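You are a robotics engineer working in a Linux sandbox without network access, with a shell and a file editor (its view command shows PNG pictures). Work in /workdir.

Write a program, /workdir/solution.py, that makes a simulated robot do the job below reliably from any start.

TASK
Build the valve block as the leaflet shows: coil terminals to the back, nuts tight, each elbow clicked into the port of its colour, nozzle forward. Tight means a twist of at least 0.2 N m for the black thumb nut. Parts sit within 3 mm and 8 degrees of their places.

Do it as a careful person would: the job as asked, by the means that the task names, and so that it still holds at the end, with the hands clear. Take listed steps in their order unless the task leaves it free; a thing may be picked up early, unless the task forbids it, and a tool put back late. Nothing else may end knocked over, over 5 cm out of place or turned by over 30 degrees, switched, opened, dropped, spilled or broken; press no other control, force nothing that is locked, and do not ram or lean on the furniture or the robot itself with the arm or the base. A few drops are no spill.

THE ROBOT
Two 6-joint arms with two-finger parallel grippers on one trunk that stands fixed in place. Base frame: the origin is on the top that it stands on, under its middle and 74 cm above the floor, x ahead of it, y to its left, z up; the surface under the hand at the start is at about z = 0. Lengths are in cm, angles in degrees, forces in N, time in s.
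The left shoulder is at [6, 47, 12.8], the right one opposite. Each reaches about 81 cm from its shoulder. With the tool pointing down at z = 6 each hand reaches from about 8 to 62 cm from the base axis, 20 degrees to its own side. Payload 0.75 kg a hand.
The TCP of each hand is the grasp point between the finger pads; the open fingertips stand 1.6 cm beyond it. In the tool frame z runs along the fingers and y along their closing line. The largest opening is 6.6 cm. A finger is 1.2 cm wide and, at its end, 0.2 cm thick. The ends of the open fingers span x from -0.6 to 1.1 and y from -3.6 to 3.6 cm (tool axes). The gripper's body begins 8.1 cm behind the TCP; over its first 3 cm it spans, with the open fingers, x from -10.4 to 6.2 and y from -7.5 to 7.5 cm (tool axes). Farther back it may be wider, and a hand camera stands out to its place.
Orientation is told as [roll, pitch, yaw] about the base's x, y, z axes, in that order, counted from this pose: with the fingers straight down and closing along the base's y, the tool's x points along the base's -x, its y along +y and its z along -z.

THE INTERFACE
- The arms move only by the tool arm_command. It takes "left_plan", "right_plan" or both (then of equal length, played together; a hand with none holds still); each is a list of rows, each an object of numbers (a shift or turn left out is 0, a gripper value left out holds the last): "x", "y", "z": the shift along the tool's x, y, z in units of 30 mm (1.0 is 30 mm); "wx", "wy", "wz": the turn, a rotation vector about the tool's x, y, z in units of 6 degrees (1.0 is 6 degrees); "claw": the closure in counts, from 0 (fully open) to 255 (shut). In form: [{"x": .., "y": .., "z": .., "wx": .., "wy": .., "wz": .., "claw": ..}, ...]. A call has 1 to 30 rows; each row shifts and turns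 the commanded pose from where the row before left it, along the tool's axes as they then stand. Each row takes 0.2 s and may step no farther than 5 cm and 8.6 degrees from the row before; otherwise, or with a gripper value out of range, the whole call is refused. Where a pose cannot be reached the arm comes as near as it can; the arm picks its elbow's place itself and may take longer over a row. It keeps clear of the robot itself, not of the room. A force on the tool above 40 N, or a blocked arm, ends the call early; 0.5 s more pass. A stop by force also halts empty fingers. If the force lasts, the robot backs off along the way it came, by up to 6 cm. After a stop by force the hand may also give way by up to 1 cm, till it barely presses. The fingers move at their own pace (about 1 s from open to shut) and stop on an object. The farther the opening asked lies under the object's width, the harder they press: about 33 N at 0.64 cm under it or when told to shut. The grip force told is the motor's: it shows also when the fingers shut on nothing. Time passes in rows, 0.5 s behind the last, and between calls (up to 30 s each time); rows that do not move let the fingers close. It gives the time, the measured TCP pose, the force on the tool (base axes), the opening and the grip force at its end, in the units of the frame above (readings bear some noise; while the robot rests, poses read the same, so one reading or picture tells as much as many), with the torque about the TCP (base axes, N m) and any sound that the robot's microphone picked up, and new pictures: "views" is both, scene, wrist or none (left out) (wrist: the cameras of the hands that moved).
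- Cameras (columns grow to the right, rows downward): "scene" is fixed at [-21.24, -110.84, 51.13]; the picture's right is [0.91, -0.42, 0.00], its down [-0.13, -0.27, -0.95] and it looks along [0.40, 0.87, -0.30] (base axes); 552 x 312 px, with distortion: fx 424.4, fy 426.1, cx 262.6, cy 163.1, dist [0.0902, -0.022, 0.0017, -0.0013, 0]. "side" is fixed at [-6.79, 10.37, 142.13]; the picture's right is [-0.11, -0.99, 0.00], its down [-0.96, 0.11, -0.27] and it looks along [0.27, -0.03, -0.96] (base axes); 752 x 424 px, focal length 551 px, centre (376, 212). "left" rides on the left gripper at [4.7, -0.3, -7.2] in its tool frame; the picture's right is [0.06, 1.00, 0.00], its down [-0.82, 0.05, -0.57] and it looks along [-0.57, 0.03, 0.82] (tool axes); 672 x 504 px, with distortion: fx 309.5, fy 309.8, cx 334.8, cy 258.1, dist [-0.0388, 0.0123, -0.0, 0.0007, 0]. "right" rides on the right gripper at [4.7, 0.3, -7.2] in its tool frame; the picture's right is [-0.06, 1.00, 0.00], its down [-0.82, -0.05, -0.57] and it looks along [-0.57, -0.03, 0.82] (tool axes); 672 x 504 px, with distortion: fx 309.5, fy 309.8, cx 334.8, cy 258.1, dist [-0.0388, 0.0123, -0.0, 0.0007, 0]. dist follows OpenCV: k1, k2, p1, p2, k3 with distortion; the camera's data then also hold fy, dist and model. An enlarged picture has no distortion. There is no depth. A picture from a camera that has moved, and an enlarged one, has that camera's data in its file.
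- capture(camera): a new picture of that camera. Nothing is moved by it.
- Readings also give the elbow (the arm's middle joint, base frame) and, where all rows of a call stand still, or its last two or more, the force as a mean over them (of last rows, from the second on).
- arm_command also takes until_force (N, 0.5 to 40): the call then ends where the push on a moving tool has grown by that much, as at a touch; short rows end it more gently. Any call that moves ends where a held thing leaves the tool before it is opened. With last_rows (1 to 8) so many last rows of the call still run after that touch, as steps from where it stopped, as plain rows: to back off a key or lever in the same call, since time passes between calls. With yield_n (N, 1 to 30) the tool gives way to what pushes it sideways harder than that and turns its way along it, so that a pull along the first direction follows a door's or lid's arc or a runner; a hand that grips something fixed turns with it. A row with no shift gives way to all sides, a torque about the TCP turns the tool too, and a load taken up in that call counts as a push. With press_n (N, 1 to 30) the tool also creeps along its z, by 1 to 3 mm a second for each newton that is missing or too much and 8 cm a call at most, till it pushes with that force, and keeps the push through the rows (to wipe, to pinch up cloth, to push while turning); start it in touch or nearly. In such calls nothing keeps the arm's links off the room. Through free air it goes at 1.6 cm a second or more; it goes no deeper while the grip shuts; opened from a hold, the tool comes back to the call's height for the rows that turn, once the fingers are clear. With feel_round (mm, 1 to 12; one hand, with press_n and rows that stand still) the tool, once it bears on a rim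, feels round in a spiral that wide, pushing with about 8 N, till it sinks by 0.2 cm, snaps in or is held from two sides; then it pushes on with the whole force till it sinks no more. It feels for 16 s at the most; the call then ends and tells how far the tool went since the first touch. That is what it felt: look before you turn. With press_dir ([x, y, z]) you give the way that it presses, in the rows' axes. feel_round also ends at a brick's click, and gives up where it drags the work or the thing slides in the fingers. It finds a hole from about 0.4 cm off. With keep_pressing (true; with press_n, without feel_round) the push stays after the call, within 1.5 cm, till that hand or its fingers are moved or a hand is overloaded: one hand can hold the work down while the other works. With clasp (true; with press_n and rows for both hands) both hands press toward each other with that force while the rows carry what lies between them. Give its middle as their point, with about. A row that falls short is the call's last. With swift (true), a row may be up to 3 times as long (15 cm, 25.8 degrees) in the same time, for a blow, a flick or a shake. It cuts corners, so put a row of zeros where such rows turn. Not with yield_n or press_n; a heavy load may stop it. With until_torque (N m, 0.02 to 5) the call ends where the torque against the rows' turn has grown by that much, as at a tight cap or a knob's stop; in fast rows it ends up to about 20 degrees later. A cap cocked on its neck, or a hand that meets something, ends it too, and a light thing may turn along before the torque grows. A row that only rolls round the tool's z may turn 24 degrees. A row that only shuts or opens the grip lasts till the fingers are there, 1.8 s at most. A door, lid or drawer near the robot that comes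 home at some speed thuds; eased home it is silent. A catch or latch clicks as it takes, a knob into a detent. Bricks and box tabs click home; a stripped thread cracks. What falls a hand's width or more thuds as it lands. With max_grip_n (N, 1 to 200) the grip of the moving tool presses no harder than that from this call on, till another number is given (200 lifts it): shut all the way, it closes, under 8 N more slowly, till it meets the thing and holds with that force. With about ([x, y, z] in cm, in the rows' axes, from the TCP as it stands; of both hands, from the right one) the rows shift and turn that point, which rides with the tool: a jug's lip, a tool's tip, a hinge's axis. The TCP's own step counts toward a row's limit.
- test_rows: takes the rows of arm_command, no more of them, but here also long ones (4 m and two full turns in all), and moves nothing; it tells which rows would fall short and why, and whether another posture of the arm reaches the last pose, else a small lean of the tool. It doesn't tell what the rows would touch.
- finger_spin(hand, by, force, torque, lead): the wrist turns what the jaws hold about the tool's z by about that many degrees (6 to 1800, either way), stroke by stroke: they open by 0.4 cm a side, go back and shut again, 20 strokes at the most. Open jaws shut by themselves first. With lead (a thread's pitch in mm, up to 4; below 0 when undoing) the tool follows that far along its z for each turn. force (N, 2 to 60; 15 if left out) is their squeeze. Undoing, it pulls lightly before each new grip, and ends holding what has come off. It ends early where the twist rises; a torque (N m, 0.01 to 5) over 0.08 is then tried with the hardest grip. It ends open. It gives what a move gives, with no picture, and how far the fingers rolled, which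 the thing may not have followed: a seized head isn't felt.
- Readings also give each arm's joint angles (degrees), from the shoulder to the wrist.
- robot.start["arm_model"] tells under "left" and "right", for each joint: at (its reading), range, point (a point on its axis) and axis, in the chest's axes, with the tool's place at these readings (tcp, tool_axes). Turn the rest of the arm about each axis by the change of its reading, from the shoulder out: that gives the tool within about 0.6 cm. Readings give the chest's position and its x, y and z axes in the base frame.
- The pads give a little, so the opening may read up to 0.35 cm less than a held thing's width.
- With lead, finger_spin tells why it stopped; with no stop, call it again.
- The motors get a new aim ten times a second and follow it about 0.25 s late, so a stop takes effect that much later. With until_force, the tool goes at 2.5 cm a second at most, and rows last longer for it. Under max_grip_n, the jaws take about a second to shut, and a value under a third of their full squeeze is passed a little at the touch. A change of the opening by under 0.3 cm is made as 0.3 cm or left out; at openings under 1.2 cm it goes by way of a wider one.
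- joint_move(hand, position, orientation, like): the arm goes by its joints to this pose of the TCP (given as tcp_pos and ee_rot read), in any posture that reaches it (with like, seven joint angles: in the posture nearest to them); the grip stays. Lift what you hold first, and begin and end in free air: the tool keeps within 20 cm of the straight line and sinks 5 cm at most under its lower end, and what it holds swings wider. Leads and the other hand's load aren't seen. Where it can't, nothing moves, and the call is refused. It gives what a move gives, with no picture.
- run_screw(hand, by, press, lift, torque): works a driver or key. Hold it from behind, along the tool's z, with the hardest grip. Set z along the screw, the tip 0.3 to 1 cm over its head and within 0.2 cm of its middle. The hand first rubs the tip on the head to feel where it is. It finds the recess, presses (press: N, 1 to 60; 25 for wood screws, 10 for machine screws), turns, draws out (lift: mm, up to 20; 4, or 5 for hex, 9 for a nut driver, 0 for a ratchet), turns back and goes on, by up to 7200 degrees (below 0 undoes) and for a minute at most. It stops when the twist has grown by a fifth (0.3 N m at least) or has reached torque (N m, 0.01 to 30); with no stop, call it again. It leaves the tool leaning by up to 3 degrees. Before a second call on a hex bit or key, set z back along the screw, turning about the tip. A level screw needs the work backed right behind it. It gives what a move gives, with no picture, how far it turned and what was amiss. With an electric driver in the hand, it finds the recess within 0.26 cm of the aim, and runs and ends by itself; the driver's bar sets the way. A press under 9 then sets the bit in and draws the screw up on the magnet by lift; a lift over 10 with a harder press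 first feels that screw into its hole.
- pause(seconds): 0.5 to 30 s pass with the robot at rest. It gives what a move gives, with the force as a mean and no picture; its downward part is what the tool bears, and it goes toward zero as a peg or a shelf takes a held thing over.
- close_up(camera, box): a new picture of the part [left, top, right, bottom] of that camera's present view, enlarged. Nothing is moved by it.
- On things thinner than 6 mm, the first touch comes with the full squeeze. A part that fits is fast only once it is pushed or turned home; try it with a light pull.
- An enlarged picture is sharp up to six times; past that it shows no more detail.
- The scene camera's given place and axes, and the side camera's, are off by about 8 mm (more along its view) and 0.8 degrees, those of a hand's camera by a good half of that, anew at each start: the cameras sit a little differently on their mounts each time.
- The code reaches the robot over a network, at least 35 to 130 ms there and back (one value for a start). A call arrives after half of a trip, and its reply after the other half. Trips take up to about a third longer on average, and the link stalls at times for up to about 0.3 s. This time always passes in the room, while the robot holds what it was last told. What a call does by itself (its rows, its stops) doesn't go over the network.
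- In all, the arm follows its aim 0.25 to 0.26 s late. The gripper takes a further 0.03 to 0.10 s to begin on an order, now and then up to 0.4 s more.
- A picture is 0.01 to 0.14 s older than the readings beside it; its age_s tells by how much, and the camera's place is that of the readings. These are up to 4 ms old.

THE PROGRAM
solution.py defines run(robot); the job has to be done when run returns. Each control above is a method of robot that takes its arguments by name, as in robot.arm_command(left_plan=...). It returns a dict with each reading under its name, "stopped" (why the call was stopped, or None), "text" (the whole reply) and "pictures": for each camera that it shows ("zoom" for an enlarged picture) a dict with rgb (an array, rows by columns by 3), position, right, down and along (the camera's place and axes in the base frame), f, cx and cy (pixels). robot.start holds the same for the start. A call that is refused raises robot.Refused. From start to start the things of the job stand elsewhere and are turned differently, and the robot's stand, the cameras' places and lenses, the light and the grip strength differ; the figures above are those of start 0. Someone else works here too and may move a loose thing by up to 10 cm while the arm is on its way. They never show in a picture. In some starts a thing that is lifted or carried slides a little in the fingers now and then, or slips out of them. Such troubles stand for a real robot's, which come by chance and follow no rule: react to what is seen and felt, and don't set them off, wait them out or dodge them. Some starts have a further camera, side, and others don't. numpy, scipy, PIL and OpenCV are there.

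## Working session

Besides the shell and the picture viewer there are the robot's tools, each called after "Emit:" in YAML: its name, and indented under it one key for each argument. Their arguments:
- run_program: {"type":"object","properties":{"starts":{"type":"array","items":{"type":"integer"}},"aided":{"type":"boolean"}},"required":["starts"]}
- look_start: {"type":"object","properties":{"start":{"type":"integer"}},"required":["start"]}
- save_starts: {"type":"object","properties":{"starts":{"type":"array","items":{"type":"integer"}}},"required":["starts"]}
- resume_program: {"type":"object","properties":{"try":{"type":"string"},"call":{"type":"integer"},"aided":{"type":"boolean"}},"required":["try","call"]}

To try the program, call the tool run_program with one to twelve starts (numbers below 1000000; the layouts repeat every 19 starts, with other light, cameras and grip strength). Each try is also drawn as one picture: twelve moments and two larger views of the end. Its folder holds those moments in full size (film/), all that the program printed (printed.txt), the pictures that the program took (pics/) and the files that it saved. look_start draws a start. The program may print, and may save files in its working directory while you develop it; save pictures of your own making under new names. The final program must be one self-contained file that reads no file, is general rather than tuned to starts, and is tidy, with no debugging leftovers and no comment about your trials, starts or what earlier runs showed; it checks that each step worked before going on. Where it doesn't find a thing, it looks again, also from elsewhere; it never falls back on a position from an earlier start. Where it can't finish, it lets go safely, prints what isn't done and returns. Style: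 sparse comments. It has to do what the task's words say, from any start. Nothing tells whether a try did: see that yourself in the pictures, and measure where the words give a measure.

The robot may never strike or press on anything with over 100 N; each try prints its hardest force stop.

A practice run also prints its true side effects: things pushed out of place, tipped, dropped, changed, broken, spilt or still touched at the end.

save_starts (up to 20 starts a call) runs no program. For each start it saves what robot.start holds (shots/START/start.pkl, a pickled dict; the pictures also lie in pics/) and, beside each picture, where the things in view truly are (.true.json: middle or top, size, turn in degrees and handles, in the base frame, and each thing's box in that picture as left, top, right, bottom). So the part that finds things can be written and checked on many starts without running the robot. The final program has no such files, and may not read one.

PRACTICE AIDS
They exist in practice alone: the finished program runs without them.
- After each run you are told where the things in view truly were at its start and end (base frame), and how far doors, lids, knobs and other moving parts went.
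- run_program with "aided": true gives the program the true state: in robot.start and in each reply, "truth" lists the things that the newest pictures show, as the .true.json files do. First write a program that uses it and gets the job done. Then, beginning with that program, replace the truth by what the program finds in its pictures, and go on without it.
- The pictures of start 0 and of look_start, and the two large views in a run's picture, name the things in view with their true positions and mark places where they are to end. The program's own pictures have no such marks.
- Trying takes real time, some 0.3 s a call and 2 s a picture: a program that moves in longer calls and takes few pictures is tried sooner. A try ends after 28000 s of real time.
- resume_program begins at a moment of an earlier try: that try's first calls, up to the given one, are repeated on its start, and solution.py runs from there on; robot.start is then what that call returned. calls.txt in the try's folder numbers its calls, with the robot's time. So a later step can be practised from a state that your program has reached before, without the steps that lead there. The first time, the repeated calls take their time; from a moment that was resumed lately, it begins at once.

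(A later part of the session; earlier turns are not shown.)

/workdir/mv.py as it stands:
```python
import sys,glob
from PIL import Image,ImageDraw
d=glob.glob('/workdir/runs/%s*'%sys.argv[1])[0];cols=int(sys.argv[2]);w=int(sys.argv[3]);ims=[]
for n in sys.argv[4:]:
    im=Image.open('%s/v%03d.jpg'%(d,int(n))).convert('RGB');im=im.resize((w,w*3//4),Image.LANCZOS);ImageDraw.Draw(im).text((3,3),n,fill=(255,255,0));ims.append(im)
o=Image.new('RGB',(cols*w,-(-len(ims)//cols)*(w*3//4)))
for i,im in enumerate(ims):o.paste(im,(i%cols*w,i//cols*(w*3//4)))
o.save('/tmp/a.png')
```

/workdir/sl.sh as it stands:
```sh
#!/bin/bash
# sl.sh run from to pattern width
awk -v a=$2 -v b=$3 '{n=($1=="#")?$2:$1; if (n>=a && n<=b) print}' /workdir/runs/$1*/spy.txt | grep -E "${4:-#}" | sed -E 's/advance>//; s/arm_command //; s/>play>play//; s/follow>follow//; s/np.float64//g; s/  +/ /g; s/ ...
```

Emit:
run_program:
  starts: [336,337,338,339,340,341,342,343,344,345,346,347]

```text
start 336: the program ran to its end; ended at 1525 s after 924 calls; force stops 0; side effects: none; picture: runs/074_start336/film.png
truly, at the start (base frame, cm): valve plunger middle [33.6, 23.0, 1.4], turned -9.0 degrees; valve coil middle [50.4, 6.9, 1.4], turned 153.0 degrees; valve plunger middle [35.6, 30.2, 1.4], turned -109.0 degrees; valve coil middle [20.8, 29.8, 1.4], turned -65.0 degrees; valve plunger middle [28.4, 17.8, 1.4], turned 58.0 degrees; valve coil middle [22.1, 19.1, 1.4], turned -130.0 degrees; valve plunger middle [26.9, 9.4, 1.4], turned 103.0 degrees; valve coil middle [28.8, 37.9, 1.4], turned -91.0 degrees; clamp bar middle [32.1, 0.9, 0.5], turned -96.0 degrees; red hose elbow middle [32.0, -33.7, 0.8], turned 83.0 degrees; yellow hose elbow middle [58.5, -39.9,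 0.8], turned -7.0 degrees; green hose elbow middle [48.0, -38.2, 0.8], turned -28.0 degrees; blue hose elbow middle [24.4, -15.8, 0.8], turned 7.0 degrees; black thumb nut middle [30.4, -22.8, 0.8], turned 110.0 degrees; black thumb nut middle [50.4, -5.5, 0.8], turned -9.0 degrees; air manifold middle [41.4, 0.0, 4.6], turned -90.0 degrees
truly, at the end (base frame, cm): valve plunger middle [41.9, 2.0, 4.4], turned -9.0 degrees; valve coil middle [42.2, 6.0, 4.4], turned -90.0 degrees; valve plunger middle [41.9, -2.0, 4.4], turned -101.0 degrees; valve coil middle [42.2, -6.0, 4.4], turned -90.0 degrees; valve plunger middle [41.9, 6.0, 4.4], turned 83.0 degrees; valve coil middle [42.2, 2.0, 4.4], turned -90.0 degrees; valve plunger middle [41.9, -6.0, 4.4], turned 57.0 degrees; valve coil middle [42.2, -2.0, 4.4], turned -89.0 degrees; clamp bar middle [41.9, 0.1, 6.2], turned -90.0 degrees; red hose elbow middle [37.8, 6.0, 3.3], turned -90.0 degrees; yellow hose elbow middle [37.8, 2.0, 3.3], turned -90.0 degrees; green hose elbow middle [37.8, -2.0, 3.3], turned -90.0 degrees; blue hose elbow middle [37.8, -6.0, 3.3], turned -90.0 degrees; black thumb nut middle [41.9, -9.6, 7.5], turned 85.0 degrees; black thumb nut middle [41.9, 9.6, 7.4], turned 101.0 degrees
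Setback: the coil slipped out of the fingers.
Setback: the coil is not where it was put.
The valve block is built.
924 calls; 2 events: 278 coil slipped out of fingers; 310 coil is not where it was put

start 337: the program ran to its end; ended at 1531 s after 883 calls; force stops 0; side effects: none; picture: runs/074_start337/film.png
truly, at the start (base frame, cm): valve plunger middle [26.2, 22.5, 1.4], turned -178.0 degrees; valve coil middle [10.0, 11.8, 1.4], turned -68.0 degrees; valve plunger middle [30.3, 22.4, 1.4], turned 43.0 degrees; valve coil middle [42.7, 31.9, 1.4], turned -177.0 degrees; valve plunger middle [27.6, 17.0, 1.4], turned 37.0 degrees; valve coil middle [23.2, 13.3, 1.4], turned -11.0 degrees; valve plunger middle [31.7, 18.9, 1.4], turned 16.0 degrees; valve coil middle [4.6, 18.2, 1.4], turned -130.0 degrees; clamp bar middle [17.6, -2.0, 0.5], turned -112.0 degrees; red hose elbow middle [36.5, -17.9, 1.3], turned 86.0 degrees; yellow hose elbow middle [43.7, -26.9, 0.8], turned -167.0 degrees; green hose elbow middle [37.2, -41.8, 0.8], turned 21.0 degrees; blue hose elbow middle [50.2, -39.0, 0.8], turned -165.0 degrees; black thumb nut middle [25.0, -23.4, 0.8], turned 137.0 degrees; black thumb nut middle [19.6, -33.9, 0.8], turned -146.0 degrees; air manifold middle [31.4, 0.0, 4.6], turned -90.0 degrees
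truly, at the end (base frame, cm): valve plunger middle [31.9, 2.0, 4.4], turned -156.0 degrees; valve coil middle [32.1, 2.0, 4.4], turned -91.0 degrees; valve plunger middle [31.9, 6.0, 4.4], turned 55.0 degrees; valve coil middle [32.1, 6.0, 4.4], turned -90.0 degrees; valve plunger middle [31.9, -2.0, 4.4], turned 79.0 degrees; valve coil middle [32.1, -2.0, 4.4], turned -90.0 degrees; valve plunger middle [31.9, -6.0, 4.4], turned 11.0 degrees; valve coil middle [32.1, -6.0, 4.4], turned -90.0 degrees; clamp bar middle [31.8, 0.0, 6.2], turned -90.0 degrees; red hose elbow middle [27.8, 6.0, 3.3], turned -90.0 degrees; yellow hose elbow middle [27.8, 2.0, 3.3], turned -90.0 degrees; green hose elbow middle [27.8, -2.0, 3.3], turned -90.0 degrees; blue hose elbow middle [27.8, -6.0, 3.3], turned -90.0 degrees; black thumb nut middle [31.9, -9.6, 7.5], turned 89.0 degrees; black thumb nut middle [31.9, 9.6, 7.4], turned -158.0 degrees; hex bolt middle [51.5, -51.7, 0.9], turned -89.0 degrees
The valve block is built.
883 calls; 0 events:

start 338: the program ran to its end; ended at 1412 s after 901 calls; force stops 0; side effects: none; picture: runs/074_start338/film.png
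truly, at the start (base frame, cm): valve plunger middle [17.6, 27.1, 1.4], turned -7.0 degrees; valve coil middle [35.4, 9.6, 1.4], turned 160.0 degrees; valve plunger middle [27.6, 33.4, 1.4], turned 138.0 degrees; valve coil middle [35.5, 15.4, 1.4], turned 8.0 degrees; valve plunger middle [28.0, 44.8, 1.4], turned 132.0 degrees; valve coil middle [28.4, 20.8, 1.4], turned 4.0 degrees; valve plunger middle [4.8, 10.0, 1.4], turned -45.0 degrees; valve coil middle [26.4, 28.2, 1.4], turned 143.0 degrees; clamp bar middle [12.0, 10.3, 0.5], turned -92.0 degrees; red hose elbow middle [36.6, -20.4, 0.8], turned 35.0 degrees; yellow hose elbow middle [34.2, -3.7, 0.8], turned -54.0 degrees; green hose elbow middle [35.1, -10.9, 0.8], turned 96.0 degrees; blue hose elbow middle [38.1, -29.8, 0.8], turned -120.0 degrees; black thumb nut middle [9.9, -6.8, 0.8], turned 139.0 degrees; black thumb nut middle [19.7, -12.4, 0.8], turned 163.0 degrees; air manifold middle [26.4, 5.0, 4.6], turned -90.0 degrees
truly, at the end (base frame, cm): valve plunger middle [26.9, 11.0, 4.4], turned 5.0 degrees; valve coil middle [27.1, 3.0, 4.4], turned -89.0 degrees; valve coil middle [27.1, 7.0, 4.4], turned -89.0 degrees; valve plunger middle [26.9, -1.0, 4.4], turned 128.0 degrees; valve coil middle [27.1, -1.0, 4.4], turned -90.0 degrees; valve plunger middle [26.9, 7.0, 4.4], turned -37.0 degrees; valve coil middle [27.1, 11.0, 4.4], turned -90.0 degrees; clamp bar middle [26.9, 5.0, 6.2], turned -90.0 degrees; red hose elbow middle [22.8, 11.0, 3.3], turned -90.0 degrees; yellow hose elbow middle [22.8, 7.0, 3.3], turned -90.0 degrees; green hose elbow middle [22.8, 3.0, 3.3], turned -90.0 degrees; blue hose elbow middle [22.8, -1.0, 3.3], turned -90.0 degrees; black thumb nut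 middle [26.9, -4.6, 7.5], turned 132.0 degrees; black thumb nut middle [26.9, 14.6, 7.4], turned 61.0 degrees; hex bolt middle [46.5, -46.7, 0.9], turned -89.0 degrees; air fitting middle [43.2, 57.2, 1.2], turned -94.0 degrees
The valve block is built.
901 calls; 0 events:

start 339: the program ran to its end; ended at 1417 s after 874 calls; force stops 0; side effects: none; picture: runs/074_start339/film.png
truly, at the start (base frame, cm): valve plunger middle [37.0, 40.2, 1.4], turned -171.0 degrees; valve coil middle [46.0, 17.4, 1.4], turned -151.0 degrees; valve plunger middle [44.6, 1.7, 1.4], turned 127.0 degrees; valve coil middle [47.4, 33.7, 1.4], turned -107.0 degrees; valve plunger middle [39.9, 36.0, 1.4], turned -128.0 degrees; valve coil middle [26.6, 31.0, 1.4], turned 82.0 degrees; valve plunger middle [28.1, 23.6, 1.4], turned -89.0 degrees; valve coil middle [28.0, 41.3, 1.4], turned 174.0 degrees; clamp bar middle [24.4, 4.2, 0.5], turned -113.0 degrees; red hose elbow middle [54.5, -32.9, 0.8], turned -141.0 degrees; yellow hose elbow middle [35.1, -12.3, 0.8], turned 112.0 degrees; green hose elbow middle [41.7, -29.1, 2.2], turned -90.0 degrees; blue hose elbow middle [41.7, -20.3, 2.2], turned -90.0 degrees; black thumb nut middle [28.7, -17.3, 0.8], turned 112.0 degrees; black thumb nut middle [21.6, -29.4, 0.8], turned 15.0 degrees; air manifold middle [36.4, 5.0, 4.6], turned -90.0 degrees
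truly, at the end (base frame, cm): valve coil middle [37.2, -1.0, 4.4], turned -91.0 degrees; valve coil middle [37.2, 7.0, 4.4], turned -91.0 degrees; valve coil middle [37.2, 11.0, 4.4], turned -90.0 degrees; valve coil middle [37.2, 3.0, 4.4], turned -90.0 degrees; clamp bar middle [36.9, 5.0, 6.2], turned -90.0 degrees; red hose elbow middle [32.8, 11.0, 3.3], turned -90.0 degrees; yellow hose elbow middle [32.8, 7.0, 3.3], turned -90.0 degrees; green hose elbow middle [32.8, 3.0, 3.3], turned -90.0 degrees; blue hose elbow middle [32.8, -1.0, 3.3], turned -90.0 degrees; black thumb nut middle [36.9, 14.6, 7.4], turned 23.0 degrees; black thumb nut middle [36.9, -4.6, 7.5], turned -5.0 degrees; hex bolt middle [56.5, -46.7, 0.9], turned -89.0 degrees; air manifold middle [36.4, 5.0, 4.6], turned -90.0 degrees; air fitting middle [53.2, 57.2, 1.2], turned -94.0 degrees
Setback: the coil is not where it was.
The valve block is built.
874 calls; 2 events: 204 coil is not where it was; 305 gone

start 340: the program ran to its end; ended at 1436 s after 909 calls; force stops 0; side effects: none; picture: runs/074_start340/film.png
truly, at the start (base frame, cm): valve plunger middle [22.1, 24.0, 1.4], turned -155.0 degrees; valve coil middle [17.7, 19.5, 1.4], turned 103.0 degrees; valve plunger middle [25.3, 21.7, 1.4], turned -151.0 degrees; valve coil middle [21.1, 31.4, 1.4], turned -85.0 degrees; valve plunger middle [9.1, 31.1, 1.4], turned 173.0 degrees; valve coil middle [4.7, 19.2, 1.4], turned -149.0 degrees; valve plunger middle [51.3, 38.0, 1.4], turned -59.0 degrees; valve coil middle [20.3, 37.2, 1.4], turned -28.0 degrees; clamp bar middle [0.0, -15.6, 0.5], turned -34.0 degrees; red hose elbow middle [27.0, -14.8, 0.8], turned 168.0 degrees; green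 hose elbow middle [25.2, -28.5, 0.8], turned -123.0 degrees; blue hose elbow middle [31.7, -20.3, 2.2], turned -90.0 degrees; black thumb nut middle [26.1, -22.3, 0.8], turned -52.0 degrees; black thumb nut middle [21.1, -41.5, 0.8], turned -174.0 degrees; leaflet middle [48.0, 8.5, 13.3], turned -84.0 degrees; air manifold middle [26.4, 5.0, 4.6], turned -90.0 degrees
truly, at the end (base frame, cm): valve plunger middle [26.9, 7.0, 4.4], turned -120.0 degrees; valve coil middle [27.2, 7.0, 4.4], turned -90.0 degrees; valve plunger middle [26.9, 3.0, 4.4], turned -101.0 degrees; valve coil middle [27.1, 11.0, 4.4], turned -90.0 degrees; valve plunger middle [26.9, 11.0, 4.4], turned -169.0 degrees; valve coil middle [27.2, -1.0, 4.4], turned -91.0 degrees; valve plunger middle [26.9, -1.0, 4.4], turned -125.0 degrees; valve coil middle [27.2, 3.0, 4.4], turned -90.0 degrees; clamp bar middle [26.9, 5.0, 6.2], turned -90.0 degrees; red hose elbow middle [22.8, 11.0, 3.3], turned -90.0 degrees; yellow hose elbow middle [22.8, 7.0, 3.3], turned -90.0 degrees; green hose elbow middle [22.8, 3.0, 3.3], turned -90.0 degrees; blue hose elbow middle [22.8, -1.0, 3.3], turned -90.0 degrees; black thumb nut middle [26.9, -4.6, 7.5], turned -89.0 degrees; black thumb nut middle [26.9, 14.6, 7.4], turned -164.0 degrees; hex bolt middle [46.5, -46.7, 0.9], turned -89.0 degrees
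Setback: the coil is not where it was.
The valve block is built.
909 calls; 3 events: 175 gone; 282 coil is not where it was; 323 gone

start 341: the program ran to its end; ended at 3948 s after 2039 calls; force stops 0; side effects: none; picture: runs/074_start341/film.png
truly, at the start (base frame, cm): valve plunger middle [10.5, 20.3, 1.4], turned -61.0 degrees; valve coil middle [19.5, 21.9, 1.4], turned 44.0 degrees; valve plunger middle [28.7, 11.3, 1.4], turned 133.0 degrees; valve coil middle [39.7, 27.6, 1.4], turned -136.0 degrees; valve plunger middle [23.5, 35.2, 1.4], turned 153.0 degrees; valve coil middle [4.5, 12.2, 1.4], turned -140.0 degrees; valve plunger middle [29.5, -6.3, 1.4], turned -28.0 degrees; valve coil middle [12.2, 31.6, 1.4], turned -138.0 degrees; clamp bar middle [8.0, -5.1, 0.5], turned -87.0 degrees; red hose elbow middle [26.2, -17.4, 1.3], turned 163.0 degrees; yellow hose elbow middle [29.4, -11.8, 0.8], turned 5.0 degrees; green hose elbow middle [35.8, -26.0, 0.8], turned 5.0 degrees; blue hose elbow middle [20.9, -24.2, 0.8], turned -69.0 degrees; black thumb nut middle [13.7, -0.8, 0.8], turned 53.0 degrees; black thumb nut middle [12.2, -28.9, 0.8], turned 102.0 degrees; leaflet middle [44.5, 1.2, 13.3], turned -89.0 degrees
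truly, at the end (base frame, cm): valve plunger middle [21.9, 5.2, 4.5], turned -78.0 degrees; valve coil middle [22.2, 5.2, 4.6], turned -89.0 degrees; valve plunger middle [21.9, 1.2, 4.6], turned -101.0 degrees; valve coil middle [22.2, -2.8, 4.8], turned -89.0 degrees; valve plunger middle [21.9, -2.8, 4.8], turned 147.0 degrees; valve coil middle [37.9, -34.0, 1.4], turned 120.0 degrees; valve plunger middle [21.9, -6.8, 4.9], turned -146.0 degrees; valve coil middle [22.2, 1.2, 4.7], turned -89.0 degrees; clamp bar middle [8.0, -5.1, 0.5], turned -87.0 degrees; red hose elbow middle [26.2, -17.4, 1.3], turned 163.0 degrees; yellow hose elbow middle [29.4, -11.8, 0.8], turned 5.0 degrees; green hose elbow middle [35.8, -26.0, 0.8], turned 5.0 degrees; blue hose elbow middle [20.9, -24.2, 0.8], turned -69.0 degrees; black thumb nut middle [13.7, -0.8, 0.8], turned 53.0 degrees; black thumb nut middle [12.2, -28.9, 0.8], turned 102.0 degrees; air fitting middle [38.2, 52.2, 1.2], turned -94.0 degrees
Setback: the coil does not go in.
Setback: the coil is not where it was put.
Setback: the coil does not go in.
Setback: the coil is not where it was put.
Setback: the coil does not go in.
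Setback: the coil does not go in.
Setback: the coil is not where it was put.
Setback: the coil is not where it was.
Setback: the coil is not where it was.
Setback: the coil is out of sight or out of reach.
Setback: the coil does not go in.
Setback: the coil does not go in.
Setback: the coil is not where it was put.
Setback: the coil does not go in.
Setback: the coil does not go in.
Setback: the coil is not where it was.
Setback: the coil does not go in.
Setback: gave up on the coil: the coil does not go in.
Not done: fitting the coil (3 of 4 done), fitting the bar (0 of 1 done), fitting the nut (0 of 2 done), tightening the nut (0 of 2 done), fitting the red elbow (0 of 1 done), fitting the yellow elbow (0 of 1 done), fitting the green elbow (0 of 1 done), fitting the blue elbow (0 of 1 done). Reason: gave up on the coil: the coil does not go in.
2039 calls; 61 events: 345 STUCK; 395 STUCK; 416 STUCK; 439 STUCK; 463 STUCK; 2037 NOT DONE gave up on coil: coil does

start 342: the program ran to its end; ended at 1492 s after 892 calls; force stops 0; side effects: none; picture: runs/074_start342/film.png
truly, at the start (base frame, cm): valve plunger middle [29.2, 14.9, 1.4], turned 38.0 degrees; valve coil middle [49.2, -6.2, 1.4], turned -152.0 degrees; valve plunger middle [48.5, 14.1, 1.4], turned -91.0 degrees; valve coil middle [55.4, 30.0, 1.4], turned 125.0 degrees; valve plunger middle [29.8, 37.2, 1.4], turned -23.0 degrees; valve coil middle [35.8, 22.6, 1.4], turned -157.0 degrees; valve plunger middle [17.1, 24.6, 1.4], turned 27.0 degrees; valve coil middle [38.7, 38.6, 1.4], turned -12.0 degrees; clamp bar middle [30.1, -8.4, 0.5], turned -101.0 degrees; red hose elbow middle [62.5, -23.8, 0.8], turned 105.0 degrees; yellow hose elbow middle [57.6, -23.6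, 0.8], turned 4.0 degrees; green hose elbow middle [49.3, -12.8, 0.8], turned -136.0 degrees; blue hose elbow middle [53.6, -31.9, 0.8], turned -179.0 degrees; black thumb nut middle [49.4, 7.1, 0.8], turned -166.0 degrees; black thumb nut middle [40.1, -23.9, 0.8], turned -166.0 degrees; air manifold middle [41.4, 0.0, 4.6], turned -90.0 degrees
truly, at the end (base frame, cm): valve coil middle [42.2, -2.0, 4.4], turned -91.0 degrees; valve coil middle [42.2, -6.0, 4.4], turned -90.0 degrees; valve coil middle [42.2, 1.9, 4.4], turned -90.0 degrees; valve coil middle [42.2, 5.9, 4.4], turned -90.0 degrees; clamp bar middle [41.9, 0.0, 6.2], turned -90.0 degrees; red hose elbow middle [37.8, 6.0, 3.3], turned -90.0 degrees; yellow hose elbow middle [37.8, 2.0, 3.3], turned -90.0 degrees; green hose elbow middle [37.8, -2.0, 3.3], turned -90.0 degrees; blue hose elbow middle [37.8, -6.0, 3.3], turned -90.0 degrees; black thumb nut middle [41.9, 9.6, 7.4], turned -147.0 degrees; black thumb nut middle [41.9, -9.6, 7.5], turned 175.0 degrees
The valve block is built.
892 calls; 0 events:

start 343: the program ran to its end; ended at 1488 s after 927 calls; force stops 1, the hardest at 42 N; side effects: none; picture: runs/074_start343/film.png
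truly, at the start (base frame, cm): valve plunger middle [26.5, 33.8, 1.4], turned -108.0 degrees; valve coil middle [25.3, 18.4, 1.4], turned -55.0 degrees; valve plunger middle [30.5, 39.3, 1.4], turned 126.0 degrees; valve coil middle [31.3, 15.9, 1.4], turned -78.0 degrees; valve plunger middle [15.7, 8.2, 1.4], turned 39.0 degrees; valve coil middle [23.6, 27.7, 1.4], turned 110.0 degrees; valve plunger middle [21.3, 22.9, 1.4], turned 137.0 degrees; valve coil middle [12.1, 33.2, 1.4], turned 133.0 degrees; clamp bar middle [21.4, -1.9, 0.5], turned -97.0 degrees; red hose elbow middle [50.0, -24.5, 0.8], turned -163.0 degrees; yellow hose elbow middle [28.2, -18.5, 0.8], turned 64.0 degrees; green hose elbow middle [29.3, -39.4, 0.8], turned 141.0 degrees; blue hose elbow middle [46.0, -31.2, 0.8], turned 111.0 degrees; black thumb nut middle [31.2, -26.2, 0.8], turned -132.0 degrees; black thumb nut middle [23.0, -22.1, 0.8], turned -179.0 degrees; leaflet middle [48.7, 6.9, 13.3], turned -94.0 degrees
truly, at the end (base frame, cm): valve plunger middle [31.9, -2.0, 4.4], turned -101.0 degrees; valve coil middle [32.1, -2.0, 4.4], turned -90.0 degrees; valve plunger middle [31.9, -6.0, 4.4], turned 79.0 degrees; valve coil middle [32.2, -6.0, 4.4], turned -89.0 degrees; valve coil middle [32.1, 6.0, 4.4], turned -90.0 degrees; valve plunger middle [31.9, 2.0, 4.4], turned 178.0 degrees; valve coil middle [32.1, 1.9, 4.4], turned -91.0 degrees; clamp bar middle [31.8, 0.0, 6.2], turned -90.0 degrees; red hose elbow middle [27.8, 6.0, 3.3], turned -90.0 degrees; yellow hose elbow middle [27.8, 2.0, 3.3], turned -89.0 degrees; green hose elbow middle [27.8, -2.0, 3.3], turned -90.0 degrees; blue hose elbow middle [27.8, -6.0, 3.3], turned -90.0 degrees; black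 thumb nut middle [31.9, -9.6, 7.5], turned -134.0 degrees; black thumb nut middle [31.9, 9.6, 7.4], turned -26.0 degrees; air fitting middle [48.2, 52.2, 1.2], turned -94.0 degrees; hex bolt middle [51.5, -51.7, 0.9], turned -89.0 degrees
Setback: the coil slipped out of the fingers.
Setback: the bar slipped out of the fingers.
Setback: the red elbow is not where it was.
Setback: the green elbow does not click.
The valve block is built.
927 calls; 5 events: 221 coil slipped out of fingers; 371 bar slipped out of fingers; 583 red elbow is not where it was; 586 gone; 797 green elbow does not click

start 344: the program ran to its end; ended at 1449 s after 867 calls; force stops 0; side effects: none; picture: runs/074_start344/film.png
truly, at the start (base frame, cm): valve plunger middle [24.6, 10.4, 1.4], turned 168.0 degrees; valve coil middle [34.9, -11.0, 1.4], turned -54.0 degrees; valve plunger middle [20.2, 16.3, 1.4], turned 32.0 degrees; valve coil middle [9.2, 16.4, 1.4], turned -28.0 degrees; valve plunger middle [49.2, 13.2, 1.4], turned 25.0 degrees; valve coil middle [21.9, 5.6, 1.4], turned -63.0 degrees; valve plunger middle [13.7, 12.9, 1.4], turned -172.0 degrees; valve coil middle [18.2, 32.0, 1.4], turned -63.0 degrees; clamp bar middle [15.5, -14.6, 0.5], turned -103.0 degrees; red hose elbow middle [29.2, -55.3, 0.8], turned -174.0 degrees; yellow hose elbow middle [34.5, -20.7, 0.8], turned 69.0 degrees; green hose elbow middle [20.4, -52.2, 0.8], turned 118.0 degrees; blue hose elbow middle [41.4, -37.6, 0.8], turned 42.0 degrees; black thumb nut middle [2.1, -11.4, 0.8], turned 26.0 degrees; black thumb nut middle [21.8, -32.4, 0.8], turned 87.0 degrees; air manifold middle [26.3, -10.0, 4.6], turned -90.0 degrees
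truly, at the end (base frame, cm): valve coil middle [27.1, -16.0, 4.4], turned -91.0 degrees; valve coil middle [27.2, -8.0, 4.4], turned -90.0 degrees; valve coil middle [27.1, -12.0, 4.4], turned -91.0 degrees; valve coil middle [27.2, -4.0, 4.4], turned -90.0 degrees; clamp bar middle [26.9, -9.9, 6.2], turned -90.0 degrees; red hose elbow middle [22.8, -4.0, 3.3], turned -90.0 degrees; yellow hose elbow middle [22.8, -8.0, 3.3], turned -90.0 degrees; green hose elbow middle [22.8, -12.0, 3.3], turned -90.0 degrees; blue hose elbow middle [22.8, -16.0, 3.3], turned -91.0 degrees; black thumb nut middle [26.9, -0.4, 7.4], turned -68.0 degrees; black thumb nut middle [26.9, -19.6, 7.5], turned 88.0 degrees; air fitting middle [43.2, 42.2, 1.2], turned -94.0 degrees; parts bin middle [50.0, 45.0, 4.3], turned -92.0 degrees; air manifold middle [26.4, -10.0, 4.6], turned -90.0 degrees; air fitting middle [49.2, 48.2, 1.2], turned -95.0 degrees; air fitting middle [54.9, 41.6, 1.2], turned -91.0 degrees
The valve block is built.
867 calls; 1 events: 178 gone

start 345: the program ran to its end; ended at 1680 s after 982 calls; force stops 0; side effects: none; picture: runs/074_start345/film.png
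truly, at the start (base frame, cm): valve plunger middle [42.4, 28.8, 1.4], turned -81.0 degrees; valve coil middle [49.4, 19.6, 1.4], turned -127.0 degrees; valve plunger middle [53.3, 41.0, 1.4], turned -23.0 degrees; valve coil middle [38.6, 34.8, 1.4], turned -4.0 degrees; valve plunger middle [31.3, 29.0, 1.4], turned 172.0 degrees; valve coil middle [38.1, 27.2, 1.4], turned 130.0 degrees; valve plunger middle [17.5, 18.5, 1.4], turned -102.0 degrees; valve coil middle [27.9, 36.9, 1.4], turned -19.0 degrees; clamp bar middle [27.4, 13.6, 0.5], turned -108.0 degrees; red hose elbow middle [43.6, -34.1, 0.8], turned 86.0 degrees; yellow hose elbow middle [30.8, -19.8, 0.8], turned 28.0 degrees; green hose elbow middle [53.1, -20.9, 0.8], turned -142.0 degrees; blue hose elbow middle [39.2, -11.6, 0.8], turned -59.0 degrees; black thumb nut middle [23.6, -2.1, 0.8], turned -142.0 degrees; black thumb nut middle [38.6, -19.1, 0.8], turned -71.0 degrees; air manifold middle [41.4, 10.0, 4.6], turned -90.0 degrees
truly, at the end (base frame, cm): valve coil middle [42.2, 12.0, 4.4], turned -90.0 degrees; valve coil middle [42.2, 4.0, 4.4], turned -90.0 degrees; valve coil middle [42.2, 16.0, 4.4], turned -90.0 degrees; valve coil middle [42.2, 8.0, 4.4], turned -93.0 degrees; clamp bar middle [41.9, 10.0, 6.2], turned -90.0 degrees; red hose elbow middle [37.8, 16.0, 3.3], turned -90.0 degrees; yellow hose elbow middle [37.8, 12.0, 3.3], turned -91.0 degrees; green hose elbow middle [37.8, 8.0, 3.3], turned -90.0 degrees; blue hose elbow middle [37.8, 4.0, 3.3], turned -90.0 degrees; black thumb nut middle [41.9, 19.6, 7.4], turned 108.0 degrees; black thumb nut middle [41.9, 0.4, 7.5], turned -86.0 degrees; air manifold middle [41.4, 10.0, 4.6], turned -90.0 degrees
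Setback: the red elbow is stuck.
The valve block is built.
982 calls; 8 events: 175 gone; 615 BINDS; 618 BINDS; 621 BINDS; 624 BINDS; 790 BINDS

start 346: the program ran to its end; ended at 1536 s after 923 calls; force stops 0; side effects: none; picture: runs/074_start346/film.png
truly, at the start (base frame, cm): valve plunger middle [34.8, 9.8, 1.4], turned 83.0 degrees; valve coil middle [26.6, 23.6, 1.4], turned 97.0 degrees; valve plunger middle [11.6, 32.5, 1.4], turned -173.0 degrees; valve coil middle [19.6, 34.2, 1.4], turned -79.0 degrees; valve plunger middle [27.2, 31.8, 1.4], turned 16.0 degrees; valve coil middle [7.9, 22.6, 1.4], turned -115.0 degrees; valve plunger middle [17.7, 17.5, 1.4], turned -168.0 degrees; valve coil middle [24.6, 41.2, 1.4], turned 16.0 degrees; clamp bar middle [10.3, 4.2, 0.5], turned -99.0 degrees; red hose elbow middle [25.0, -18.5, 0.8], turned -144.0 degrees; yellow hose elbow middle [38.8, -18.5, 0.8], turned 179.0 degrees; green hose elbow middle [44.4, -33.2, 0.8], turned -85.0 degrees; blue hose elbow middle [12.0, -21.6, 0.8], turned -47.0 degrees; black thumb nut middle [4.9, -15.0, 0.8], turned -147.0 degrees; black thumb nut middle [20.5, -12.3, 0.8], turned -59.0 degrees; leaflet middle [50.1, 12.6, 13.3], turned -90.0 degrees
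truly, at the end (base frame, cm): valve plunger middle [26.9, 3.0, 4.4], turned 103.0 degrees; valve coil middle [27.1, 11.0, 4.4], turned -90.0 degrees; valve plunger middle [26.9, 7.0, 4.4], turned -121.0 degrees; valve coil middle [27.1, 3.0, 4.4], turned -90.0 degrees; valve plunger middle [26.9, -1.0, 4.4], turned 33.0 degrees; valve coil middle [27.1, -1.0, 4.4], turned -90.0 degrees; valve plunger middle [26.9, 11.0, 4.4], turned -107.0 degrees; valve coil middle [27.1, 7.0, 4.4], turned -90.0 degrees; clamp bar middle [26.9, 5.0, 6.2], turned -90.0 degrees; red hose elbow middle [22.8, 11.0, 3.3], turned -90.0 degrees; yellow hose elbow middle [22.8, 7.0, 3.3], turned -90.0 degrees; green hose elbow middle [22.8, 3.0, 3.3], turned -90.0 degrees; blue hose elbow middle [22.8, -1.0, 3.3], turned -90.0 degrees; black thumb nut middle [26.9, 14.6, 7.4], turned -22.0 degrees; black thumb nut middle [26.9, -4.6, 7.5], turned -95.0 degrees; hex bolt middle [46.5, -46.7, 0.9], turned -89.0 degrees
The valve block is built.
923 calls; 0 events:

start 347: the program ran to its end; ended at 1441 s after 859 calls; force stops 0; side effects: none; picture: runs/074_start347/film.png
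truly, at the start (base frame, cm): valve plunger middle [39.8, 38.0, 1.4], turned 118.0 degrees; valve coil middle [17.7, 13.8, 1.4], turned 175.0 degrees; valve plunger middle [33.0, 18.8, 1.4], turned 83.0 degrees; valve coil middle [23.0, 20.9, 1.4], turned -107.0 degrees; valve plunger middle [44.3, 31.6, 1.4], turned 67.0 degrees; valve coil middle [13.0, 22.7, 1.4], turned -112.0 degrees; valve plunger middle [26.6, 26.7, 1.4], turned -78.0 degrees; valve coil middle [19.7, 35.5, 1.4], turned -82.0 degrees; clamp bar middle [35.2, 5.3, 0.5], turned -86.0 degrees; red hose elbow middle [38.7, -36.3, 0.8], turned 170.0 degrees; yellow hose elbow middle [42.9, -22.6, 0.8], turned 72.0 degrees; green hose elbow middle [32.5, -12.1, 1.0], turned 90.0 degrees; blue hose elbow middle [28.4, -25.8, 0.8], turned -34.0 degrees; black thumb nut middle [9.6, -1.7, 0.8], turned 81.0 degrees; black thumb nut middle [13.2, -19.8, 0.8], turned 85.0 degrees; leaflet middle [50.2, 4.3, 13.3], turned -88.0 degrees
truly, at the end (base frame, cm): valve plunger middle [26.9, 7.0, 4.4], turned 118.0 degrees; valve coil middle [27.2, 3.0, 4.4], turned -91.0 degrees; valve plunger middle [26.9, 11.0, 4.4], turned 124.0 degrees; valve coil middle [27.2, 7.0, 4.4], turned -91.0 degrees; valve plunger middle [26.9, -0.9, 4.4], turned -11.0 degrees; valve coil middle [27.1, 11.0, 4.4], turned -90.0 degrees; valve plunger middle [26.9, 3.0, 4.4], turned -60.0 degrees; valve coil middle [27.2, -0.9, 4.4], turned -89.0 degrees; clamp bar middle [26.9, 5.1, 6.2], turned -90.0 degrees; red hose elbow middle [22.8, 11.0, 3.3], turned -89.0 degrees; yellow hose elbow middle [22.8, 7.0, 3.3], turned -90.0 degrees; green hose elbow middle [22.8, 3.0, 3.3], turned -90.0 degrees; blue hose elbow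 middle [22.8, -1.0, 3.3], turned -90.0 degrees; black thumb nut middle [26.9, 14.6, 7.4], turned -165.0 degrees; black thumb nut middle [26.9, -4.6, 7.5], turned 108.0 degrees; hex bolt middle [46.5, -46.7, 0.9], turned -89.0 degrees
The valve block is built.
859 calls; 2 events: 692 BINDS; 759 STUCK
```

```bash
cd /workdir; ./sl.sh 074_start341 240 470 '#' 360 | head -90
```

```text
 # 240 put final [21.94 1.8 3.4 ] 2.3 0.0
 # 241 in hand 0.58 [-0.01 0. 0.13 0.05 0.48 0. 0.01]
 # 242 target 0.89 397 [ 0.05 0.05 -0. -0.01 0.1 0.05 -0. ]
 # 251 INSERTED 0: -0.0 -1.2 -0.16 0.2 F0; 0: 0.2 -0.4 -0.27 -1.5 F0; 0: 0.3 -0.7 -0.23 -3.4 F1; 0: 0.2 0.0 -0.24 -4.7 F1; 0: 0.2 -0.6 -0.02 -11.1 F1; 0: 0.2 -0.2 0.12 -18.6 F2; 0: 0.1 -0.1 0.23 -26.0 F1; -0.3
 # 254 released 3.45 [ 0.6 -0.7 -2.4]
 # 255 target 0.82 365 [ 0.06 0.03 0. -0. 0.05 0.05 -0. ]
 # 255 left coil 0.59 [-0.04 0.26] [ 0. 0.03 -0.04 0.09 0.07 0.26 0. ] [0.59 0.59]
 # 255 === checkpoint coil
 # 260 inspect coil [39.85 27.52 1.4 ] 0.49/0.83/0.9 0.47/0.36/0.5 0.45/0.16/0.7 0.44/0.34/0.5 0.42/0.15/0.5 [-0.04 0.02 0. -0.08 0.01 -1.55 -0. ]
 # 262 pick left cost 8.73 tilt 20.05 width 2.8 4.6 True True
 # 263 hover 0.95 [-0. -0.05 0.01 0.11 0.04 -0.01 -0. ]
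 # 269 gripped [ 0.06 -0.01 0.03 -0.35 -0.28 0.62] 2.74 2.8 [-2. 1.5 0.1]
 # 271 in hand 0.8 [-0.15 0.01 -0.06 0.12 -0.26 -0.11 -0. ]
 # 273 put stop [22.12 28.22 0. ] 0.0 4
 # 274 in hand 0.87 [ 0.01 0. -0.02 -0.11 1.04 -0.03 -0. ]
 # 277 released 4.15 [ 0.1 0.1 -3.4]
 # 278 left coil 0.85 [ 0.1 -0.41] [-0.03 0.18 0.1 -0.53 -0.17 -0.41 -0. ] [0.85]
 # 278 === checkpoint coil
 # 281 pick left cost 1.27 tilt 5.0 width 2.8 4.6 True True
 # 282 hover 0.74 [-0.1 0.13 0.02 0.06 0.3 -0.31 -0.01]
 # 285 gripped [ 0.13 -0.1 0.12 -0.24 -0.04 -0.13] 2.75 2.8 [-0.5 -1.6 4.7]
 # 287 in hand 0.63 [ 0.11 0.01 -0.1 -0.04 -0.56 -0.01 -0.01]
 # 290 put final [21.92 -2.2 3.4 ] 2.3 0.0
 # 291 in hand 0.55 [ 0.02 0. 0.22 -0.1 2.02 -0.17 0.01]
 # 292 target 0.92 370 [ 0.04 0.03 -0.02 0.06 0.19 0.05 0. ]
 # 303 INSERTED 0: 0.2 -0.8 -0.11 2.3 F0; 0: 0.0 -0.2 -0.00 -0.2 F4; 0: 0.0 -0.1 0.00 -0.3 F6; 1: 0.1 -0.2 0.05 -6.9 F2; 1: 0.2 -0.4 0.06 -9.0 F3; 1: 0.0 -0.4 0.11 -16.7 F2; 1: -0.2 -0.5 0.25 -24.8 F2; -0.18
 # 306 released 3.15 [ 0.1 0. -3. ]
 # 307 target 0.81 324 [ 0.07 0.02 0.01 0.1 0.02 0.06 -0. ]
 # 307 left coil 0.55 [-0.05 -0. ] [ 0.01 0.01 -0.05 -0.03 -0.08 -0. 0. ] [0.55 0.55]
 # 307 === checkpoint coil
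 # 311 inspect coil [ 4.49 11.8 1.4 ] 0.67/0.84/1.0 0.64/0.80/0.2 0.61/0.72/0.4 0.60/0.79/0.3 0.56/0.18/0.4 [ 0.06 0.11 0.02 -0.17 0.09 -4.84 -0.01]
 # 314 pick left cost 12.99 tilt 40.19 width 3.3 5.1 True True
 # 315 hover 0.56 [ 0.01 -0.07 0.05 -0.75 0.74 0.09 -0.01]
 # 321 gripped [-0.03 0.07 0.04 0.23 -0.4 -0.01] 3.21 3.3 [-0.3 2.1 0.6]
 # 323 slid? 0.45 0.45 [ 0.12 0.01 -0.05 0.05 -0.65 -0.21]
 # 323 in hand 0.45 [ 0.12 0.01 -0.05 0.05 -0.65 -0.21 -0. ]
 # 325 put final [21.91 -6.2 3.4 ] 2.3 0.0
 # 326 slid? 0.45 0.47 [ 0.59 0.02 0.48 0.13 26.59 -0.07]
 # 326 in hand 0.45 [ 0.04 -0.01 -0.06 0.17 0.11 -0.27 -0. ]
 # 327 target 0.91 72 [ 0.13 -0.07 -0.02 -0.08 -0.03 -0.02 0. ]
 # 345 STUCK 0: 0.0 -2.1 -0.00 1.1 F1; 0: 0.1 -2.9 0.18 0.4 F6; 1: -0.1 -3.9 -0.23 0.4 F6; 2: -0.3 -3.6 0.10 0.2 F7; 3: -0.9 -2.3 -0.04 0.2 F9; 4: -1.3 0.9 -0.04 -10.6 F10; 4: -0.0 -0.7 0.03 -11.3 F11; 5: -0.3 -0.6 0.08 -14.0 F16; 6: 0.1 -0.3 -0.33 -18.0 F14;
 # 348 slid? 0.45 0.61 [ 0.06 0.01 -0.01 -0.32 -13.92 0. ]
 # 348 in hand 0.61 [ 0.06 0.01 -0.01 -0.32 -1.92 -0.03 -0. ]
 # 350 in hand 0.65 [ 0.07 0. -0.03 -0.35 -3.68 0.03 -0. ]
 # 351 target 0.04 94 [-0.01 -0.05 0.03 0. 0.01 -0.03 -0. ]
 # 361 INSERTED 0: 1.0 -3.2 0.11 6.8 F2; 0: -0.6 -2.8 -0.19 4.7 F3; 0: -1.2 -1.3 -0.37 -1.6 F-1; 0: -1.0 -1.4 -0.33 -6.4 F3; 0: 0.0 -0.5 -0.20 -12.8 F2; 0: -0.0 -1.2 -0.10 -20.0 F6; 0: -0.2 -1.9 0.01 -21.2 F11; 0.18
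 # 364 released 4.73 [ 0.9 -4.2 -0.5]
 # 365 target 0.23 179 [ 0.01 -0.21 -0.05 0.07 0.13 0.23 0. ]
 # 365 left coil 0.5 [ 0.91 -0.03] [ 0.03 -0.25 0.11 -0.83 0.16 -0.03 0.04] [0.21 0.5 ]
 # 365 === checkpoint coil
 # 369 pick right cost 3.18 tilt 0.0 width 2.8 4.2 True True
 # 370 hover 0.5 [-0.15 -0.47 -0.09 -0.71 0.1 0.46 0.03]
 # 374 gripped [-0.02 0.07 -0.1 -0.49 -0.15 -0.15] 2.74 2.8 [1.1 2.7 8.6]
 # 376 in hand 0.61 [-0.02 -0. 0.03 0.17 0. 0.07 0. ]
 # 378 put final [21.91 -6.2 3.4 ] 2.3 0.0
 # 379 in hand 0.54 [-0. 0. 0.01 0.02 0. -0.05 0. ]
 # 380 target 0.15 299 [-0.04 -0.06 -0.07 -0.12 0.16 -0.68 0. ]
 # 395 STUCK 0: 0.0 0.9 -0.11 5.9 F8; 1: 0.2 1.0 -0.10 5.9 F9; 2: -0.1 0.6 -0.10 5.9 F9; 3: -0.5 -0.9 0.18 5.8 F8; 4: 0.0 0.2 -0.01 5.9 F7; 5: -0.4 0.2 -0.11 5.9 F6; 6: 0.8 0.3 0.09 6.0 F7;
 # 398 in hand 0.58 [ 0. -0. -0. 0.01 0.16 -0.02 -0. ]
 # 400 in hand 0.56 [ 0. 0. -0.01 0.13 0.2 0.1 -0. ]
 # 401 target 0.16 305 [-0.02 -0.12 -0.01 0.01 0.04 -0.68 -0. ]
 # 416 STUCK 0: 0.7 0.7 0.34 6.4 F7; 1: -0.1 -0.2 0.14 6.1 F5; 2: -0.5 -0.2 -0.06 6.0 F10; 3: -0.6 1.1 0.05 6.2 F5; 4: -1.1 0.5 0.14 6.1 F8; 5: -1.5 0.9 0.25 6.1 F7; 6: 0.2 2.5 -0.04 6.1 F10;
 # 419 in hand 0.58 [-0.01 -0. 0. -0.09 -0.25 -0.02 0. ]
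 # 421 in hand 0.54 [-0. -0. 0. -0.03 -0.09 -0.09 0. ]
 # 422 target 0.17 312 [ 0.02 -0.07 0.09 -0.01 0.13 -0.51 -0. ]
 # 439 STUCK 0: 0.7 1.1 -0.08 6.0 F2; 0: 0.7 1.1 -0.08 6.0 F7; 1: 0.6 1.1 -0.17 6.1 F6; 2: -0.3 -0.9 -0.18 5.9 F6; 3: -0.2 -0.0 0.03 5.8 F8; 4: -0.3 0.1 0.24 5.8 F7; 5: -0.0 1.2 0.14 6.0 F10; 6: 0.0 1.5 -0.06 6.0 F8;
 # 442 in hand 0.58 [ 0. -0. -0.01 0.08 0.3 -0. -0. ]
 # 444 in hand 0.56 [-0. 0. -0. 0.13 -0.09 0.07 -0. ]
 # 445 target 0.17 311 [ 0.01 -0.03 0.06 -0. 0.15 -0.56 -0. ]
 # 463 STUCK 0: 0.4 1.6 -0.02 6.0 F5; 1: 0.0 1.3 0.29 6.1 F3; 1: 0.0 1.3 -0.01 6.0 F7; 2: -0.2 1.1 -0.10 6.0 F7; 3: -0.8 0.1 -0.01 6.0 F4; 3: -0.9 -0.8 0.09 6.0 F7; 4: -1.0 -0.7 0.09 6.0 F8; 5: -0.9 -0.6 0.20 6.0 F7; 6: -0.4 0.1 0.10 5.9 F7;
 # 466 in hand 0.59 [ 0. 0. -0.01 -0.06 0.17 -0.07 -0. ]
 # 468 in hand 0.56 [ 0. 0. -0. -0.03 -0.04 0.05 -0. ]
 # 468 TROUBLE the coil does not go in
 # 470 put stop [ 13.88 -24.22 0. ] 0.0 4
```

```bash
cd /workdir; ./sl.sh 074_start341 322 366 '' 230 | head -70; python3 mv.py 074_start341 3 600 323 326 327 348 351 365
```

```text
 # 323 slid? 0.45 0.45 [ 0.12 0.01 -0.05 0.05 -0.65 -0.21]
 # 323 in hand 0.45 [ 0.12 0.01 -0.05 0.05 -0.65 -0.21 -0. ]
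 # 325 put final [21.91 -6.2 3.4 ] 2.3 0.0
 # 326 slid? 0.45 0.47 [ 0.59 0.02 0.48 0.13 26.59 -0.07]
 # 326 in hand 0.45 [ 0.04 -0.01 -0.06 0.17 0.11 -0.27 -0. ]
 # 327 target 0.91 72 [ 0.13 -0.07 -0.02 -0.08 -0.03 -0.02 0. ]
 # 345 STUCK 0: 0.0 -2.1 -0.00 1.1 F1; 0: 0.1 -2.9 0.18 0.4 F6; 1: -0.1 -3.9 -0.23 0.4 F6; 2: -0.3 -3.6 0.10 0.2 F7; 3: -0.9 -2.3 -0.04 0.2 F9; 4: -1.3 0.9 -0.04 -10.6 F10; 4: -0.0 -0.7 0.03 -11.3 F11; 5: -0.3 -0.6 0.08 -14.0 F16;
 # 348 slid? 0.45 0.61 [ 0.06 0.01 -0.01 -0.32 -13.92 0. ]
 # 348 in hand 0.61 [ 0.06 0.01 -0.01 -0.32 -1.92 -0.03 -0. ]
 # 350 in hand 0.65 [ 0.07 0. -0.03 -0.35 -3.68 0.03 -0. ]
 # 351 target 0.04 94 [-0.01 -0.05 0.03 0. 0.01 -0.03 -0. ]
 # 361 INSERTED 0: 1.0 -3.2 0.11 6.8 F2; 0: -0.6 -2.8 -0.19 4.7 F3; 0: -1.2 -1.3 -0.37 -1.6 F-1; 0: -1.0 -1.4 -0.33 -6.4 F3; 0: 0.0 -0.5 -0.20 -12.8 F2; 0: -0.0 -1.2 -0.10 -20.0 F6; 0: -0.2 -1.9 0.01 -21.2 F11; 0.18
 # 364 released 4.73 [ 0.9 -4.2 -0.5]
 # 365 target 0.23 179 [ 0.01 -0.21 -0.05 0.07 0.13 0.23 0. ]
 # 365 left coil 0.5 [ 0.91 -0.03] [ 0.03 -0.25 0.11 -0.83 0.16 -0.03 0.04] [0.21 0.5 ]
 # 365 === checkpoint coil
```

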